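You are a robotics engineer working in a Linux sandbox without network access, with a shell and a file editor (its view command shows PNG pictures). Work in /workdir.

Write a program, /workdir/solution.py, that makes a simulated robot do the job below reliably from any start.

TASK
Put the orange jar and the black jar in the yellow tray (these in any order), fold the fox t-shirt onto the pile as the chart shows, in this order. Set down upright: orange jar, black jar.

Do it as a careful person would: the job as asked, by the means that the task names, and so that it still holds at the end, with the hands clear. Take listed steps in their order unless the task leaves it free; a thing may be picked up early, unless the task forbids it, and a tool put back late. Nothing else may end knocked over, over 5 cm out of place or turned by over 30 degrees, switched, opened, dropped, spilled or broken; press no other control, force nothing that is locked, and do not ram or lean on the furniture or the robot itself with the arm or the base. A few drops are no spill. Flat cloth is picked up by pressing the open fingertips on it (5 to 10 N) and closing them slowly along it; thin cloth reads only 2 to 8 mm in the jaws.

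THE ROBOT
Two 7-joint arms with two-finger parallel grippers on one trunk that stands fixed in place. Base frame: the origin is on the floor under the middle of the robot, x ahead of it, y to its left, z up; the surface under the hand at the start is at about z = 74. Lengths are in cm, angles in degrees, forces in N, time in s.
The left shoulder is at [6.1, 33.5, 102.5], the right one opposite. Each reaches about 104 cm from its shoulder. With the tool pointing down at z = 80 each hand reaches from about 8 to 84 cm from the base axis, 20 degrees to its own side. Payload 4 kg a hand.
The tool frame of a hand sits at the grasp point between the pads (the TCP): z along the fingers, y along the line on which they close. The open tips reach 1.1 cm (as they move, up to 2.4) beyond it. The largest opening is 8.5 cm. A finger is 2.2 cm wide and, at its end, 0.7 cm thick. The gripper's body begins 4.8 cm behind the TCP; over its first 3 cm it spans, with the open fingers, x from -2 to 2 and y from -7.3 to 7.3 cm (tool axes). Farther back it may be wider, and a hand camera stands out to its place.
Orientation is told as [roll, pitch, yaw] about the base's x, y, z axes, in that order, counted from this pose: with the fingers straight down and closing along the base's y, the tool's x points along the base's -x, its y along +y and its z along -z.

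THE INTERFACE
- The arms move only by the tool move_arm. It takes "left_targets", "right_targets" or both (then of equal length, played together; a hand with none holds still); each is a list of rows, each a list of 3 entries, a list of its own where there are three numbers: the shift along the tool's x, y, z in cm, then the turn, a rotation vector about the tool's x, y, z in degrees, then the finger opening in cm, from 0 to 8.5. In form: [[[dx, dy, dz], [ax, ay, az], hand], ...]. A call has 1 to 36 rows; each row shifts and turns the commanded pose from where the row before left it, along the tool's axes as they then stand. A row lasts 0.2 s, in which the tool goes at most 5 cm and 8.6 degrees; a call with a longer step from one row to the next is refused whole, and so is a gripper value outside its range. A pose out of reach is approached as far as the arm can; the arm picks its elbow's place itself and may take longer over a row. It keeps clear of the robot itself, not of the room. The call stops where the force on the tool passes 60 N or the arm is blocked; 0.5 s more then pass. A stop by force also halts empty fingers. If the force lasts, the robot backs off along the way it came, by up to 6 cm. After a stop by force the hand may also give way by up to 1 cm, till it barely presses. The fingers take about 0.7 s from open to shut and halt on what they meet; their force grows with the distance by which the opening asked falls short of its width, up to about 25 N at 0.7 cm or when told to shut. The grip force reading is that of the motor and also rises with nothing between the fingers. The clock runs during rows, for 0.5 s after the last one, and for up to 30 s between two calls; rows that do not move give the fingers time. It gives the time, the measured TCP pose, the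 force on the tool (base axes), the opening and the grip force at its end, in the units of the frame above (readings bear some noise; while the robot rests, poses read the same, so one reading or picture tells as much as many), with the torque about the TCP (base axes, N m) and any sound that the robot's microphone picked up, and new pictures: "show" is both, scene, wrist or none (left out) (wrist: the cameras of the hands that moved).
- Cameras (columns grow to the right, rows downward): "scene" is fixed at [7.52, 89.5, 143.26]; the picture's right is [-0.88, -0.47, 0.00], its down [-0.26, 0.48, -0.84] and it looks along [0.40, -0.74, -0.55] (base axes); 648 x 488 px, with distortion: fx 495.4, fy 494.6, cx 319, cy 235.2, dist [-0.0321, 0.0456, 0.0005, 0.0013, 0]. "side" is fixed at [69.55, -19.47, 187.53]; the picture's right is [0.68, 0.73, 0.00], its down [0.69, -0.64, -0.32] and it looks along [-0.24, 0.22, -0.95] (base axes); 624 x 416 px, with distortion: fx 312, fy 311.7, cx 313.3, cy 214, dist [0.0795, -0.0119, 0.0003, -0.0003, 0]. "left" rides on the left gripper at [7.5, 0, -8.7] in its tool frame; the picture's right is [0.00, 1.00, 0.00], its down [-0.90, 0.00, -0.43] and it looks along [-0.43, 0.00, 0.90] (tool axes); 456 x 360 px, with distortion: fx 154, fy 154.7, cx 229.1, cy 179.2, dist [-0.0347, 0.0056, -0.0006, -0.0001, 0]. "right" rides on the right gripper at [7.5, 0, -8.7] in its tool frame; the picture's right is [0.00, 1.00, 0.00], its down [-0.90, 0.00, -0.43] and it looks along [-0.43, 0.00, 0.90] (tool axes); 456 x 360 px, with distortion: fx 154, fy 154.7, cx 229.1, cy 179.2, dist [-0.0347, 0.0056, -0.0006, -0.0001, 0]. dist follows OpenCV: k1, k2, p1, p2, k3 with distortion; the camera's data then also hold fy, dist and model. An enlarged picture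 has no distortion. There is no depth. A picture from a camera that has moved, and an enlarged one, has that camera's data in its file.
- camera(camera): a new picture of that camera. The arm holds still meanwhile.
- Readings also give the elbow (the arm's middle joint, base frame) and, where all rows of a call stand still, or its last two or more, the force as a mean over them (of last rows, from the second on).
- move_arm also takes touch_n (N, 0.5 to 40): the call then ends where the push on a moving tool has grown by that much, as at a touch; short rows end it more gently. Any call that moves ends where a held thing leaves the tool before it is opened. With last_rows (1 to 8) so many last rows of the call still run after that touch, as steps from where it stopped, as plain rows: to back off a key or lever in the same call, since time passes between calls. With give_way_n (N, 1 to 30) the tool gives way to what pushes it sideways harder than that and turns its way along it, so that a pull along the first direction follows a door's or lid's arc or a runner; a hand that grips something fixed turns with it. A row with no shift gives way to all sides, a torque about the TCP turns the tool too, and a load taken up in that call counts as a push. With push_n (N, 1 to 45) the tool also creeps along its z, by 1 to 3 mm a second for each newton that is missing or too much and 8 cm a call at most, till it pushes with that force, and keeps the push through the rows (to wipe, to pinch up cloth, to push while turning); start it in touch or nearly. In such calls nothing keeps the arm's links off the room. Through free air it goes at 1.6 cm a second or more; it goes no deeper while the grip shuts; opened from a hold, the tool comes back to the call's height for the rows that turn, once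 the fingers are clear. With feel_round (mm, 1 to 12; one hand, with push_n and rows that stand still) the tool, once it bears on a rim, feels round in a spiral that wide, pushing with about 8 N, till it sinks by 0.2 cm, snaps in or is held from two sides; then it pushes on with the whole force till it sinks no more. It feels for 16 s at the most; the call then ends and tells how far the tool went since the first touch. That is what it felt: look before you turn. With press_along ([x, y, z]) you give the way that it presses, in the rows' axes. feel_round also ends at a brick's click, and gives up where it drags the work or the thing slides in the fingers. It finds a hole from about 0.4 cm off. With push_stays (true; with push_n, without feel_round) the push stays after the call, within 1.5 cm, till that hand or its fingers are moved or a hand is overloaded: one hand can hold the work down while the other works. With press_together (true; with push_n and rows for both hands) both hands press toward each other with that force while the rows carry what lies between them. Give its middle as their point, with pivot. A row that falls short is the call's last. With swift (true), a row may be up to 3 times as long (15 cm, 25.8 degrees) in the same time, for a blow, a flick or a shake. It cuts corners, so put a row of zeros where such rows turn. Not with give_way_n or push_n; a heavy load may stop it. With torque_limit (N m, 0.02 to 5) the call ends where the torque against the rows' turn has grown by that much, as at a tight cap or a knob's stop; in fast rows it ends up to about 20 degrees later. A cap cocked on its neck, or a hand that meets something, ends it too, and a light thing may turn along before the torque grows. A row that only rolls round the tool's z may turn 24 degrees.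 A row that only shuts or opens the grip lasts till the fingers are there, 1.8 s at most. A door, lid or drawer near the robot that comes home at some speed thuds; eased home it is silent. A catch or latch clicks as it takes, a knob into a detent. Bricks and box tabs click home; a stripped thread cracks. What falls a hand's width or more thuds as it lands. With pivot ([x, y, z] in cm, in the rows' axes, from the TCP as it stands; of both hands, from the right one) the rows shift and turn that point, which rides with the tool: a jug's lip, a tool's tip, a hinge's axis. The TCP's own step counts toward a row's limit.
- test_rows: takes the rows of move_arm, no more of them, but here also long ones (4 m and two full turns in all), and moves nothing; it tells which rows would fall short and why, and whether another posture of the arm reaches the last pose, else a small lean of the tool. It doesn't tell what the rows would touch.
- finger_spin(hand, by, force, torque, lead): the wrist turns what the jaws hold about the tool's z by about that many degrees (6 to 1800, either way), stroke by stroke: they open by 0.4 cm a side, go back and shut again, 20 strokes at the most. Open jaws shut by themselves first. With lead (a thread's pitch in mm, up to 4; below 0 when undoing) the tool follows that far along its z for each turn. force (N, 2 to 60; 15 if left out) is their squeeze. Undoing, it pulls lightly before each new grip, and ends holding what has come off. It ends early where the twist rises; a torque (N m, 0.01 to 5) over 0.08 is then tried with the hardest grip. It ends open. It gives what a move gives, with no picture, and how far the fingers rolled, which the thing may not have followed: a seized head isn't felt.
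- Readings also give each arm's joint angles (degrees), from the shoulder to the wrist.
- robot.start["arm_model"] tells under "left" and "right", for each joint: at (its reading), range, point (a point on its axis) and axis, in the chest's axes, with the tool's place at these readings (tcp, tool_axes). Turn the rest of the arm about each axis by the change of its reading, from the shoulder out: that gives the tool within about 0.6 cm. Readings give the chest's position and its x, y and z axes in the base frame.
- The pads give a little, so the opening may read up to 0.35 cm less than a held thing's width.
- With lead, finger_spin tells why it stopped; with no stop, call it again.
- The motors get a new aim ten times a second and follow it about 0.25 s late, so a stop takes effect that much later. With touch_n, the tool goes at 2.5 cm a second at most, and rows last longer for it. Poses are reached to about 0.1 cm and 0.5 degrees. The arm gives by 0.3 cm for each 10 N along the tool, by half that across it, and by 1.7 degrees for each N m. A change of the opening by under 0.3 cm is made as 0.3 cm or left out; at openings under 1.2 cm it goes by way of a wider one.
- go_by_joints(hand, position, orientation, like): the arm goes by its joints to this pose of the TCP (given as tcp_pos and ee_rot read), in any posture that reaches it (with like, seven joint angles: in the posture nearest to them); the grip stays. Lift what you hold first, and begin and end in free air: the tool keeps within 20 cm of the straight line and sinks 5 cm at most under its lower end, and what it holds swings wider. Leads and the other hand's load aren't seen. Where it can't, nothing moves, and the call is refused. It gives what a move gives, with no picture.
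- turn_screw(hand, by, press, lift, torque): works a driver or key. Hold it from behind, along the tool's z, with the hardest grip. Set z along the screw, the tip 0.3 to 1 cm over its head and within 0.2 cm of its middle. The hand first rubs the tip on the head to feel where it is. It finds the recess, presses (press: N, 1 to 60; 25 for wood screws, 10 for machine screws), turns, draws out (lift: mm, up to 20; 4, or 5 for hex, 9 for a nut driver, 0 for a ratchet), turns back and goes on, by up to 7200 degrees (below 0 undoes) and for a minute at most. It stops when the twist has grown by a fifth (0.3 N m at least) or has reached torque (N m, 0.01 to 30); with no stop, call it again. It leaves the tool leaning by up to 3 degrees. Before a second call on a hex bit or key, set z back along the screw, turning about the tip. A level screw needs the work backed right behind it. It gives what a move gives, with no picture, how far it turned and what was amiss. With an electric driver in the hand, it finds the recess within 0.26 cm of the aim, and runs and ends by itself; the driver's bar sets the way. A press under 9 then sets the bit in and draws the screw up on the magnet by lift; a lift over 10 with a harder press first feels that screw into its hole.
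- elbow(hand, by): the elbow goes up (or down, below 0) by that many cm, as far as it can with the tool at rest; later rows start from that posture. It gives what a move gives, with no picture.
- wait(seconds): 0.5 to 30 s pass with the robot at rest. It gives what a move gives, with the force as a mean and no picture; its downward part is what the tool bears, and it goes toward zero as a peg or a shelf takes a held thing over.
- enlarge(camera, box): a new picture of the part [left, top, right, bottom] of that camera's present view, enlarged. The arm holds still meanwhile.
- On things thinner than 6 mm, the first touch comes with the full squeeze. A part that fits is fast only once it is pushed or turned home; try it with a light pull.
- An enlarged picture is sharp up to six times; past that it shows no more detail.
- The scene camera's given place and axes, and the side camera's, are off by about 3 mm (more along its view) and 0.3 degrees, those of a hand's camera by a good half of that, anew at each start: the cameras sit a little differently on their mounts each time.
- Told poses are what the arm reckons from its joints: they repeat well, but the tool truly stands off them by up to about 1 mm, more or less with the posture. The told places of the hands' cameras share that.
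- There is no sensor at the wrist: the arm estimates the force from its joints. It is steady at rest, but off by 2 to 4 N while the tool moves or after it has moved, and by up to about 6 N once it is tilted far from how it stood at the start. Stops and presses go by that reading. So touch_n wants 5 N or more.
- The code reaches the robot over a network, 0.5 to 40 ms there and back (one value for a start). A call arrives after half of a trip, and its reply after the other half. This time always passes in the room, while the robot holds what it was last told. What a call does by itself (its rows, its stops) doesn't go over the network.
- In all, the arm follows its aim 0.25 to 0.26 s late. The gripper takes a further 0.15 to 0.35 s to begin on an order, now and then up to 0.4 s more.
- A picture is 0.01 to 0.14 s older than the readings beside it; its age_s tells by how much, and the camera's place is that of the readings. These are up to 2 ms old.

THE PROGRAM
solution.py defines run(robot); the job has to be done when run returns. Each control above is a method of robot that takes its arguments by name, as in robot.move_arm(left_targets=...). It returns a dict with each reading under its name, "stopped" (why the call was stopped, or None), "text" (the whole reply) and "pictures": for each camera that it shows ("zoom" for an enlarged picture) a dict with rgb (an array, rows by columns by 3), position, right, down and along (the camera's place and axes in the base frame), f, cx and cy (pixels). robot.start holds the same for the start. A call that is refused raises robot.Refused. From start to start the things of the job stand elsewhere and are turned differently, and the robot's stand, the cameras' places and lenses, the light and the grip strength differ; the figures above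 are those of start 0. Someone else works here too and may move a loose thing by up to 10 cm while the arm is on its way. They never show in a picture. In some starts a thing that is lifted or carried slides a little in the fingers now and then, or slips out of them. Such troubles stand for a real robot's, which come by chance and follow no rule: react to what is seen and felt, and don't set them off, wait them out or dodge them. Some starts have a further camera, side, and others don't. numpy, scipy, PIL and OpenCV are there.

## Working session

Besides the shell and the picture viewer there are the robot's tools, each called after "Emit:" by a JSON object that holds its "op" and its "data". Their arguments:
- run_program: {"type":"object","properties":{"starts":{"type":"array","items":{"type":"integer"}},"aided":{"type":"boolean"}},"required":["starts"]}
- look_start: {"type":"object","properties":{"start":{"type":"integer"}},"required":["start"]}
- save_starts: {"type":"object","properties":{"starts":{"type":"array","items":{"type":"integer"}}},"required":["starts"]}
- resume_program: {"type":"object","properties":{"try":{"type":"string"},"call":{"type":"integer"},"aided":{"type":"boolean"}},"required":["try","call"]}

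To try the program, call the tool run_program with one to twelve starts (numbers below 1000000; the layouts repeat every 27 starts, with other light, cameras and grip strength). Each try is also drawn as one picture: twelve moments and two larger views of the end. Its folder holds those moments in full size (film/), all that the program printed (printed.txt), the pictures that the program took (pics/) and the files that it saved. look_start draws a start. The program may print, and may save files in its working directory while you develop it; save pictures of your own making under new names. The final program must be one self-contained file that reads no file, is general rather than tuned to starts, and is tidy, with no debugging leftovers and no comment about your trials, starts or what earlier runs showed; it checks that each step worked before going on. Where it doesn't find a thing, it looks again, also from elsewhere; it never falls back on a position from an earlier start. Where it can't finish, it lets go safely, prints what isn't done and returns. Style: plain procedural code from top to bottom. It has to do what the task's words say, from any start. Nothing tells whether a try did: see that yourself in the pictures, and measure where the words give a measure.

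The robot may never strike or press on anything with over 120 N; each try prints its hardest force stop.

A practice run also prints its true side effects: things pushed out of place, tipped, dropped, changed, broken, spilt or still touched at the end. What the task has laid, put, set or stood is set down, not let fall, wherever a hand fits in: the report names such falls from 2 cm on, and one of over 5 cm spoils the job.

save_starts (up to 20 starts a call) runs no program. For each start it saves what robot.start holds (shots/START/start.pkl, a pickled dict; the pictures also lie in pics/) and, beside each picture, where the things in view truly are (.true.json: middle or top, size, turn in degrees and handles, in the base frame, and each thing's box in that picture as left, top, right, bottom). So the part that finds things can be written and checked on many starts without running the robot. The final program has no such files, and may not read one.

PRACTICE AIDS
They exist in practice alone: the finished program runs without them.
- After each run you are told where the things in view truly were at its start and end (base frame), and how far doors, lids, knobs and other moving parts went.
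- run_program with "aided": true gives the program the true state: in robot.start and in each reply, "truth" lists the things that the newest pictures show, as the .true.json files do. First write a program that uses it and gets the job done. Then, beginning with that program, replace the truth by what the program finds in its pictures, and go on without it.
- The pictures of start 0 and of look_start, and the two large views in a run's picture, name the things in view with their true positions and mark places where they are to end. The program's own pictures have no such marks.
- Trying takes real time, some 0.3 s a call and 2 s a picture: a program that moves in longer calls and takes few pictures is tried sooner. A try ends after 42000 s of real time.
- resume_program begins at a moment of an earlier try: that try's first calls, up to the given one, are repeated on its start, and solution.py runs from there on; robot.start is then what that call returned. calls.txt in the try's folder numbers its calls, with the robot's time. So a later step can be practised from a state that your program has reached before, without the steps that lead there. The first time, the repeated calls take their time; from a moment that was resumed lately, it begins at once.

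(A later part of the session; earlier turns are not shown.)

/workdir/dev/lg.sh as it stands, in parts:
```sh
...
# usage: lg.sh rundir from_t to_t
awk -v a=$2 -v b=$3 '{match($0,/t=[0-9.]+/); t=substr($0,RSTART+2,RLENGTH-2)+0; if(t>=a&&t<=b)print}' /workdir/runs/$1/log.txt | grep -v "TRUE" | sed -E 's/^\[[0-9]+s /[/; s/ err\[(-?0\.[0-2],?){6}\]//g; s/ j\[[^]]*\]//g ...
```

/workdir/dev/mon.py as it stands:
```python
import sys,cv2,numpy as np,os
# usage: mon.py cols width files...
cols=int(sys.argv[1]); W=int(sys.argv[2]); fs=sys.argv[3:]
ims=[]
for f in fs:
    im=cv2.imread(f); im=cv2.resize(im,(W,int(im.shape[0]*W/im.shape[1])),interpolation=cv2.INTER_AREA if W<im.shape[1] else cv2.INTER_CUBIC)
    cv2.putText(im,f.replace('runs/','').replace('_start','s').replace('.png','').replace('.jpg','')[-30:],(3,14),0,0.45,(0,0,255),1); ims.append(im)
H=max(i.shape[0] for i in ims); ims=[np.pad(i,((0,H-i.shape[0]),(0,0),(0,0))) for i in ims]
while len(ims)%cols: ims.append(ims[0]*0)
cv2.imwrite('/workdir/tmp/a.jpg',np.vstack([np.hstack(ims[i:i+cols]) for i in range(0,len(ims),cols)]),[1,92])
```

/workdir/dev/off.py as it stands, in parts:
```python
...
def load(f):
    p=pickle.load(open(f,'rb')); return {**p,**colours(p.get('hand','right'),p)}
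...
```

View /workdir/tmp/a.jpg

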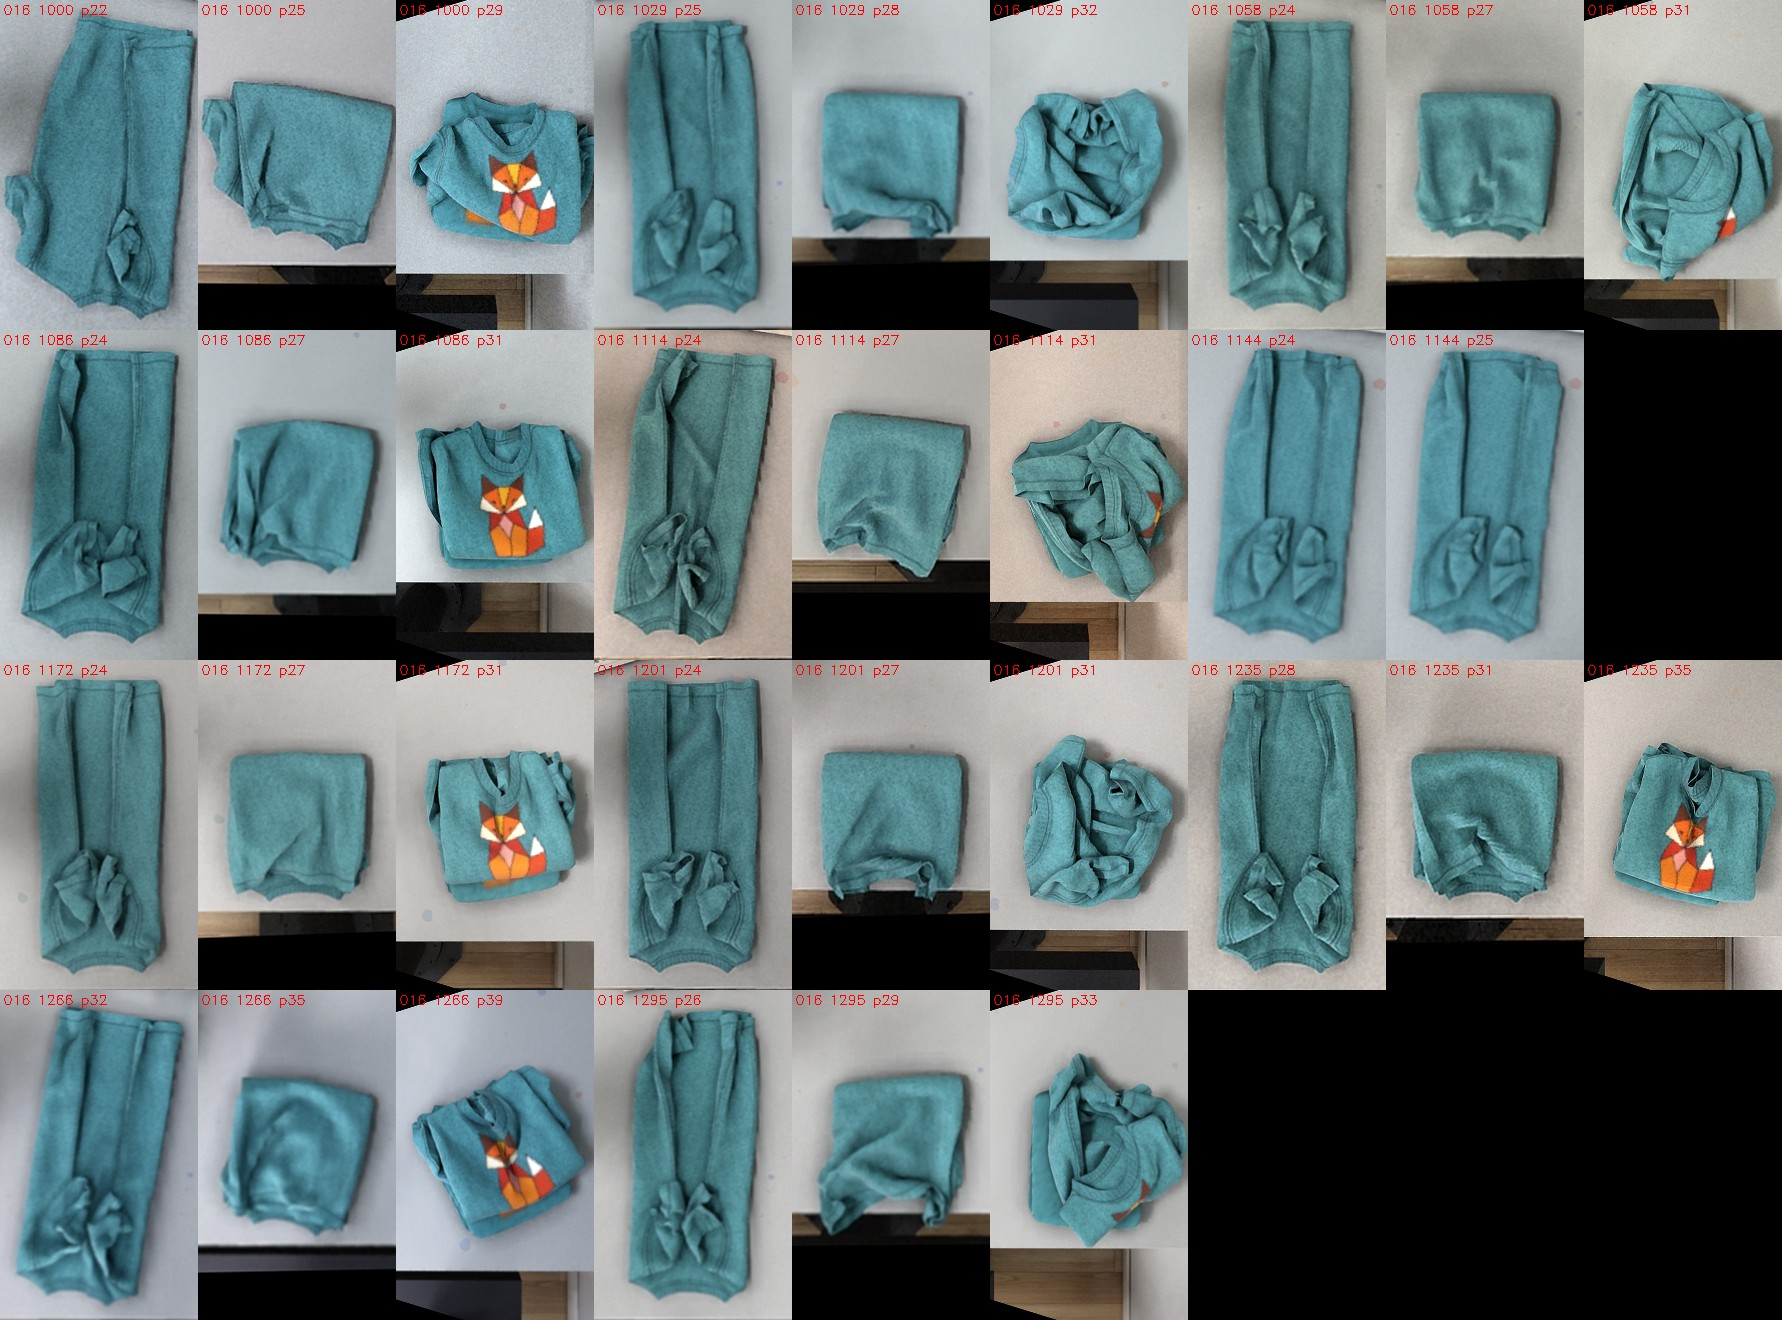

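```bash
cd /workdir
for s in 1000 1029 1058 1086 1114 1172 1201 1235 1266 1295; do echo == $s; grep -B2 "pinched_scene" runs/016_start$s/log.txt | grep " mv " | tail -1 | sed -E 's/^\[[0-9]+s /[/; s/ j\[[^]]*\]//g; s/\.0([],])/\1/g' | cut -c1-220;  grep -B2 "laid_scene" runs/016_start$s/log.txt | grep " mv " | tail -1 | sed -E 's/^\[[0-9]+s /[/; s/ j\[[^]]*\]//g; s/\.0([],])/\1/g; s/ err\[[^]]*\]//g' | cut -c1-220; done; python3 dev/mon.py 3 520 $(for s in 1086 1172 1058; do ls runs/016_start$s/*_scene.jpg | tail -3; done)
```

```text
== 1000
[t=196.3]   mv l [32.9,21,76.3,-163.4,-2.5,-5.2,0] err[0.1,0.1,0.5,-0.2,0.1,0.1] F[-0.2,2.9,9.9] w0.45 | r [30.8,5.2,76.3,175.2,0.4,5,0] err[0,0.1,0.8,-0.2,0.2,0.6] F[-1.9,-4,18.9] w0.77 n 5 
[t=174.6]   mv l [30.8,20.6,78.6,-160.1,-6.2,-11.1,0] F[1.3,-0.4,-1.5] w0.16 | r [29.2,4.6,78.5,165.3,2.4,19.6,0] F[0.3,-2.4,2] w0.38 n 27 
== 1029
[t=178.5]   mv l [66.6,7.1,76.5,-12.6,17.1,-7,0] err[0.3,0.1,0.6,-0.2,0.4,-0.1] F[-1.2,0.5,6.6] w0.2 | r [68.8,-6.3,76.4,-11.5,-5.4,4.3,0] err[0.1,0,0.4,0,-0.1,0] F[-1,-3.5,4.6] w0.24 n 5 
[t=210.2]   mv l [45.2,-29.3,82.6,-4.4,-1.7,-32,0] F[0.7,-3.1,-2.1] w0.41 | r [43.9,-46.2,82.7,-4.3,2.5,10.7,0] F[-2,-0.4,-0.9] w0.41 n 14 
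== 1058
[t=201.9]   mv l [31.8,19.2,76.6,-145.3,-7.6,-29.1,0] err[-0.2,-0,0.3,-0.2,-0.1,-0.1] F[-1.4,3,8.2] w0.48 | r [30.2,2.2,76.3,179.3,0.3,25,0] err[0.1,-0,0.5,0.6,0.5,0.6] F[-1.6,-4.2,13.3] w0.48 n 5 
[t=212.6]   mv l [50.8,-33.4,82.5,-14.6,-8,-38.5,0] F[-1.2,-1.6,1] w0.45 | r [46.6,-48.6,82.7,-17.8,3,-5.5,0] F[-0.7,-1.3,-0.4] w0.28 n 14 
== 1086
[t=190.7]   mv l [37.7,23.6,76.3,-160.7,5.2,-2.7,0] err[0,0.1,0.6,0.2,0.5,-0] F[-1.8,2,15.4] w0.72 | r [35.9,7.4,76.3,175.8,0.4,5,0] err[0.1,0.3,0.7,0.2,0.5,0.4] F[0,-1.6,12.8] w0.65 n 5 
[t=200.7]   mv l [48.4,-14.8,82.6,5.1,4.9,-32,0] F[0.5,1.3,0.7] w0.55 | r [50,-31.8,82.7,5.6,-4.7,2,0] F[0.3,-0.7,0.3] w0.55 n 14 
== 1114
[t=196.4]   mv l [32.9,26.8,76.4,-152.8,-4.9,-6.2,0] err[-0,0.1,0.5,0.2,-0,-0] F[-1.3,2.1,15.5] w0.32 | r [28.9,11,76.3,170.2,0.9,4.9,0] err[0.1,-0.1,0.8,0,0.1,0.1] F[-0.7,-4.9,11.8] w0.64 n 5 
[t=209]   mv l [41.5,-35.6,82.6,23.8,14.8,-29.2,0] F[-1,-1.9,-0.4] w0.29 | r [48.1,-51.2,82.7,22.3,-6.4,6.5,0] F[-1.7,-1,0.7] w0.41 n 14 
== 1172
[t=208]   mv l [35.6,13.2,76.4,-157.8,0.5,-24.5,0] err[-0,-0.1,0.3,0.2,0.3,0] F[-1.5,2.1,6.8] w0.44 | r [34.9,-2.6,76.3,175.3,2.6,24.7,0] err[0.1,0.1,0.4,0.3,0.3,0.3] F[-1,-3.7,13.1] w0.77 n 6 
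[t=217.6]   mv l [51.5,-24,82.6,11.3,9.3,-32.1,0] F[-1.4,-0.2,-0.9] w0.41 | r [54.5,-39.1,82.7,10.8,-1.8,9,0] F[-1.4,-2.1,1.9] w0.65 n 14 
== 1201
[t=201.2]   mv l [30.3,6.2,76.4,-173.5,-6.5,-6,0] err[0.1,0,0.7,-0,0.4,0.2] F[-0.2,5.7,18.3] w0.81 | r [29.5,-7.8,76.4,186,5.3,5.8,0] err[-0,-0.1,0.7,-0.1,-0.1,0.2] F[-1,-4.6,17.8] w0.52 n 6 
[t=210.7]   mv l [45.5,-29.8,82.6,-4.6,3,-38.8,0] F[0.3,-3.3,2] w0.64 | r [44.9,-44.8,82.7,-3.9,-2.5,3.4,0] F[-1.6,3.9,0.8] w0.48 n 14 
== 1235
[t=204.5]   mv l [29.8,-5.6,76.4,-185.2,6.7,-5.8,0] err[0.1,0.1,0.6,0.1,0.1,-0.2] F[-1.3,2.6,15.6] w0.53 | r [31,-19.4,76.4,-5.1,-6.9,5.8,0] err[0.1,-0.1,0.6,-0.1,0.4,-0.3] F[-1.5,-5,21.6] w0.65 n 6 
[t=215.6]   mv l [48.8,-54.2,82.6,-21.6,23.8,-52.3,0] F[-2,1,1.7] w0.48 | r [45.9,-68.8,82.7,-188.3,5.7,-3.5,0] F[-1.8,1,0.6] w0.48 n 15 
== 1266
[t=275.2]   mv l [25.8,4.7,76.4,-197.5,5.1,-6.9,0] err[-0.1,0.1,0.5,0.4,0.1,-0.1] F[1,4,14.6] w0.69 | r [25.2,-8.3,76.5,-21.1,-11.5,9.9,0] err[0,-0.1,0.7,-0,0.2,0] F[1,-5.4,18.4] w0.64 n 6 
[t=285.1]   mv l [40.1,-31.6,82.5,26.9,16.6,-35,0] F[-1.7,-0.8,-0.1] w0.6 | r [46.4,-44.3,82.7,-153.3,-5,10.8,0] F[-1.9,-1.3,2.6] w0.52 n 14 
== 1295
[t=173.2]   mv l [66,-9.2,76.5,-15.5,25.5,-10.2,0] err[0.1,0.1,0.5,0,0.3,-0.2] F[-0.6,3,6.2] w0.56 | r [69.3,-18.6,76.3,-25.3,-3.2,4.8,0] err[0.1,-0,0.4,0.2,0.1,-0.1] F[-2.2,-2.2,8.5] w0.68 n 5 
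[t=177.5]   mv l [28.9,-3.9,78.6,-9.5,6.8,-21.9,0] F[0.3,1.7,1.1] w0.47 | r [29,-18.3,78.7,-8.9,-11.1,21.5,0] F[1.6,0.7,1.6] w0.53 n 18 
```

View /workdir/tmp/a.jpg

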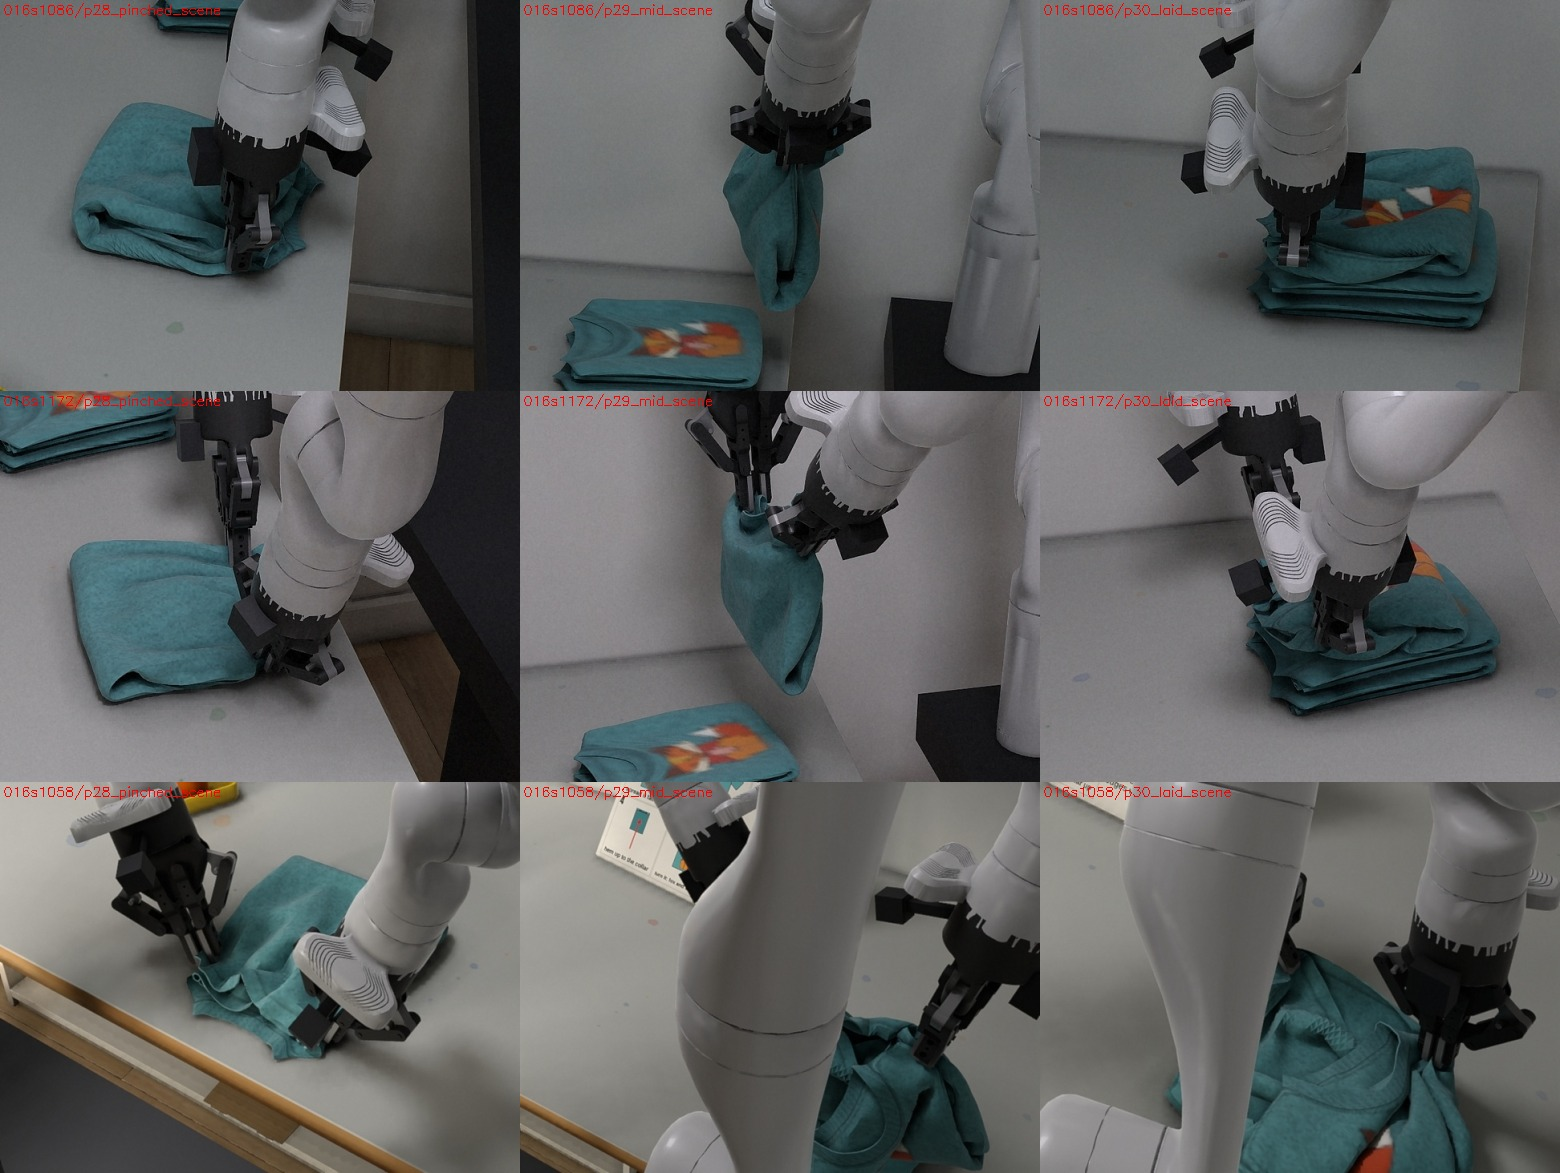

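```bash
cd /workdir && for s in 1058 1086 1172 1235 1266; do echo $s $(grep TRUE runs/016_start$s/log.txt | awk '{print $NF}' | tr -d ']' | tail -14); done; grep TRUE runs/016_start1086/log.txt | tail -1; python3 - <<'E'
import json,glob
f=sorted(glob.glob('/workdir/shots/0/pics/*side*.true.json'))[0]
for t in json.load(open(f)) if isinstance(json.load(open(f)),list) else json.load(open(f))['things']:
    if 'shirt' in t['name']: print(t)
E
for s in 1000 1144 972; do echo == $s; grep -B5 -m1 "OK False\|left the tool" runs/016_start$s/log.txt | grep -v TRUE | sed -E 's/^\[[0-9]+s /[/; s/\.0([],])/\1/g' | cut -c1-330; done; python3 dev/stage.py 016_start1086,016_start1172,016_start1235,016_start1266 hang "[4,5]" 15 390 4
```

```text
1058 77.8 77.8 77.8 77.8 77.5 77.5 77.5 78.4 78.3 77.7 77.9 104.7 82.5 82.3
1086 76.9 76.9 77.7 77.3 77.3 77.3 79.0 78.9 79.0 78.9 104.4 104.4 82.8 82.9
1172 77.5 77.5 77.5 77.8 77.8 77.8 77.8 78.9 78.2 78.1 78.2 104.9 83.1 82.7
1235 77.5 77.5 77.5 77.5 77.5 77.5 77.5 78.7 78.5 78.2 78.5 103.7 83.6 83.2
1266 77.3 77.3 77.4 77.7 77.7 77.7 78.5 78.6 78.6 78.8 104.1 104.1 83.4 83.4
[2266s t=202.6]     TRUE [[[51.6, -14.5, 81.6], [50.9, -34.5, 78.7], [42.4, -34.0, 78.1], [43.7, -25.2, 78.6]], [51.3, -25.1, 81.9], 0.29, 82.9]
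{'name': 'fox t-shirt', 'centre': [71.7, -37.6, 77.6], 'corners': [[63.4, -32.3, 75.1], [72.7, -49.3, 74.5], [79.3, -43.6, 75.3], [69.8, -25.8, 74.6]], 'top_z': 86.5, 'own_corners': [[64.4, -34.6, 74.2], [71.5, -36.3, 74.2], [72.7, -47.9, 74.1], [69.7, -27.9, 74.1]], 'lies_open': 0.19, 'neck': [78.9, -41.8, 74.5], 'box': [246, 329, 308, 410]}
== 1000
[t=139.9]   mv r [68.9,17.9,76.5,-1,29.7,-1.1,0] err[0,0.1,0.3,0.1,0.3,0.3] F[-0.3,0.1,5.1] w0.19 j[52,74,20,37,5,51,-53] | l [40.7,27.8,76.3,-9.4,3.1,-1.6,0] err[0.1,0.1,0.3,0.1,0.3,-0.3] F[0.9,2.4,9.1] w0.0 j[-2,35,-11,128,20,15,-17] n 4 
[t=141.8]   mv r [68.4,14.7,84.5,-1,29.7,-1.1,2.5] err[-0,-0.1,-0.1,0.1,0.2,0.3] F[-1.2,-0.6,1.3] w2.5 j[52,63,20,47,5,50,-50] | l [40.1,24.6,84.3,-9.4,3.1,-1.6,2.5] err[-0,-0.1,-0,0.2,0.3,-0.2] F[0.2,-0.8,-2.7] w2.5 j[-1,24,-18,124,12,30,-16] n 7 
[t=141.8] OK False
== 1144
[t=171.3]   mv l [69.9,19.5,76.3,7.5,-4.4,-3.9,0] err[0.2,-0,0.6,-0.1,0.1,0.1] F[-0.9,1.9,8.4] w0.23 j[10,66,0,47,-4,71,-16] | r [66.9,6.5,76.5,11.6,18.7,7,0] err[0.1,-0,0.3,0,0.4,-0.2] F[0.1,-0.9,5.7] w0.0 j[37,60,4,65,3,36,-26] n 5 
[t=174]   mv l [69.1,22.6,84.3,7.5,-4.4,-3.9,2.5] err[0,0,-0.1,-0.1,0.1,0.1] F[-0.2,0.4,0.7] w2.52 j[7,59,0,48,-4,77,-14] | r [65.5,3.6,84.5,11.6,18.7,7,2.5] err[-0,0,-0,0,-0.1,-0.2] F[-0.8,-0.6,-1.3] w2.48 j[35,50,4,70,3,41,-24] n 7 
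[t=174] OK False
== 972
[t=104.8]   mv l [68.5,16.9,113,50.3,11.6,-3.1,0] err[-0,-0.4,0.1,-0.6,0.1,-0.4] F[-0.2,-4.5,0.2] w0.36 j[15,42,2,30,-2,96,-64] | r [68.5,-30.1,113,-96.6,8,0.4,0] err[-0.1,0.2,-0,-0.1,0.3,0.2] F[0.3,6.5,0.4] w0.4 j[9,42,24,30,-18,101,-94] n 9 
[t=104.8] APART 44.95
[t=104.8]   pic p15_hang_scene
[t=105.9]   mv l [35.5,15.8,76.9,50.3,0,0,0] err[32.3,0.5,32.1,0.3,6.8,-1.3] F[1.3,0.1,-0.7] w0.36 j[16,45,2,31,-1,97,-65] | r [35.5,-29.1,76.9,-96.6,0,0,0] err[32.2,-0.5,32.3,-0.3,3.5,0.2] F[-0.4,0.5,0.9] w0.0 j[10,45,24,33,-17,101,-94] n 15 stopped in row 2 (right hand): the held thing left the tool; the commanded pose is now 
```

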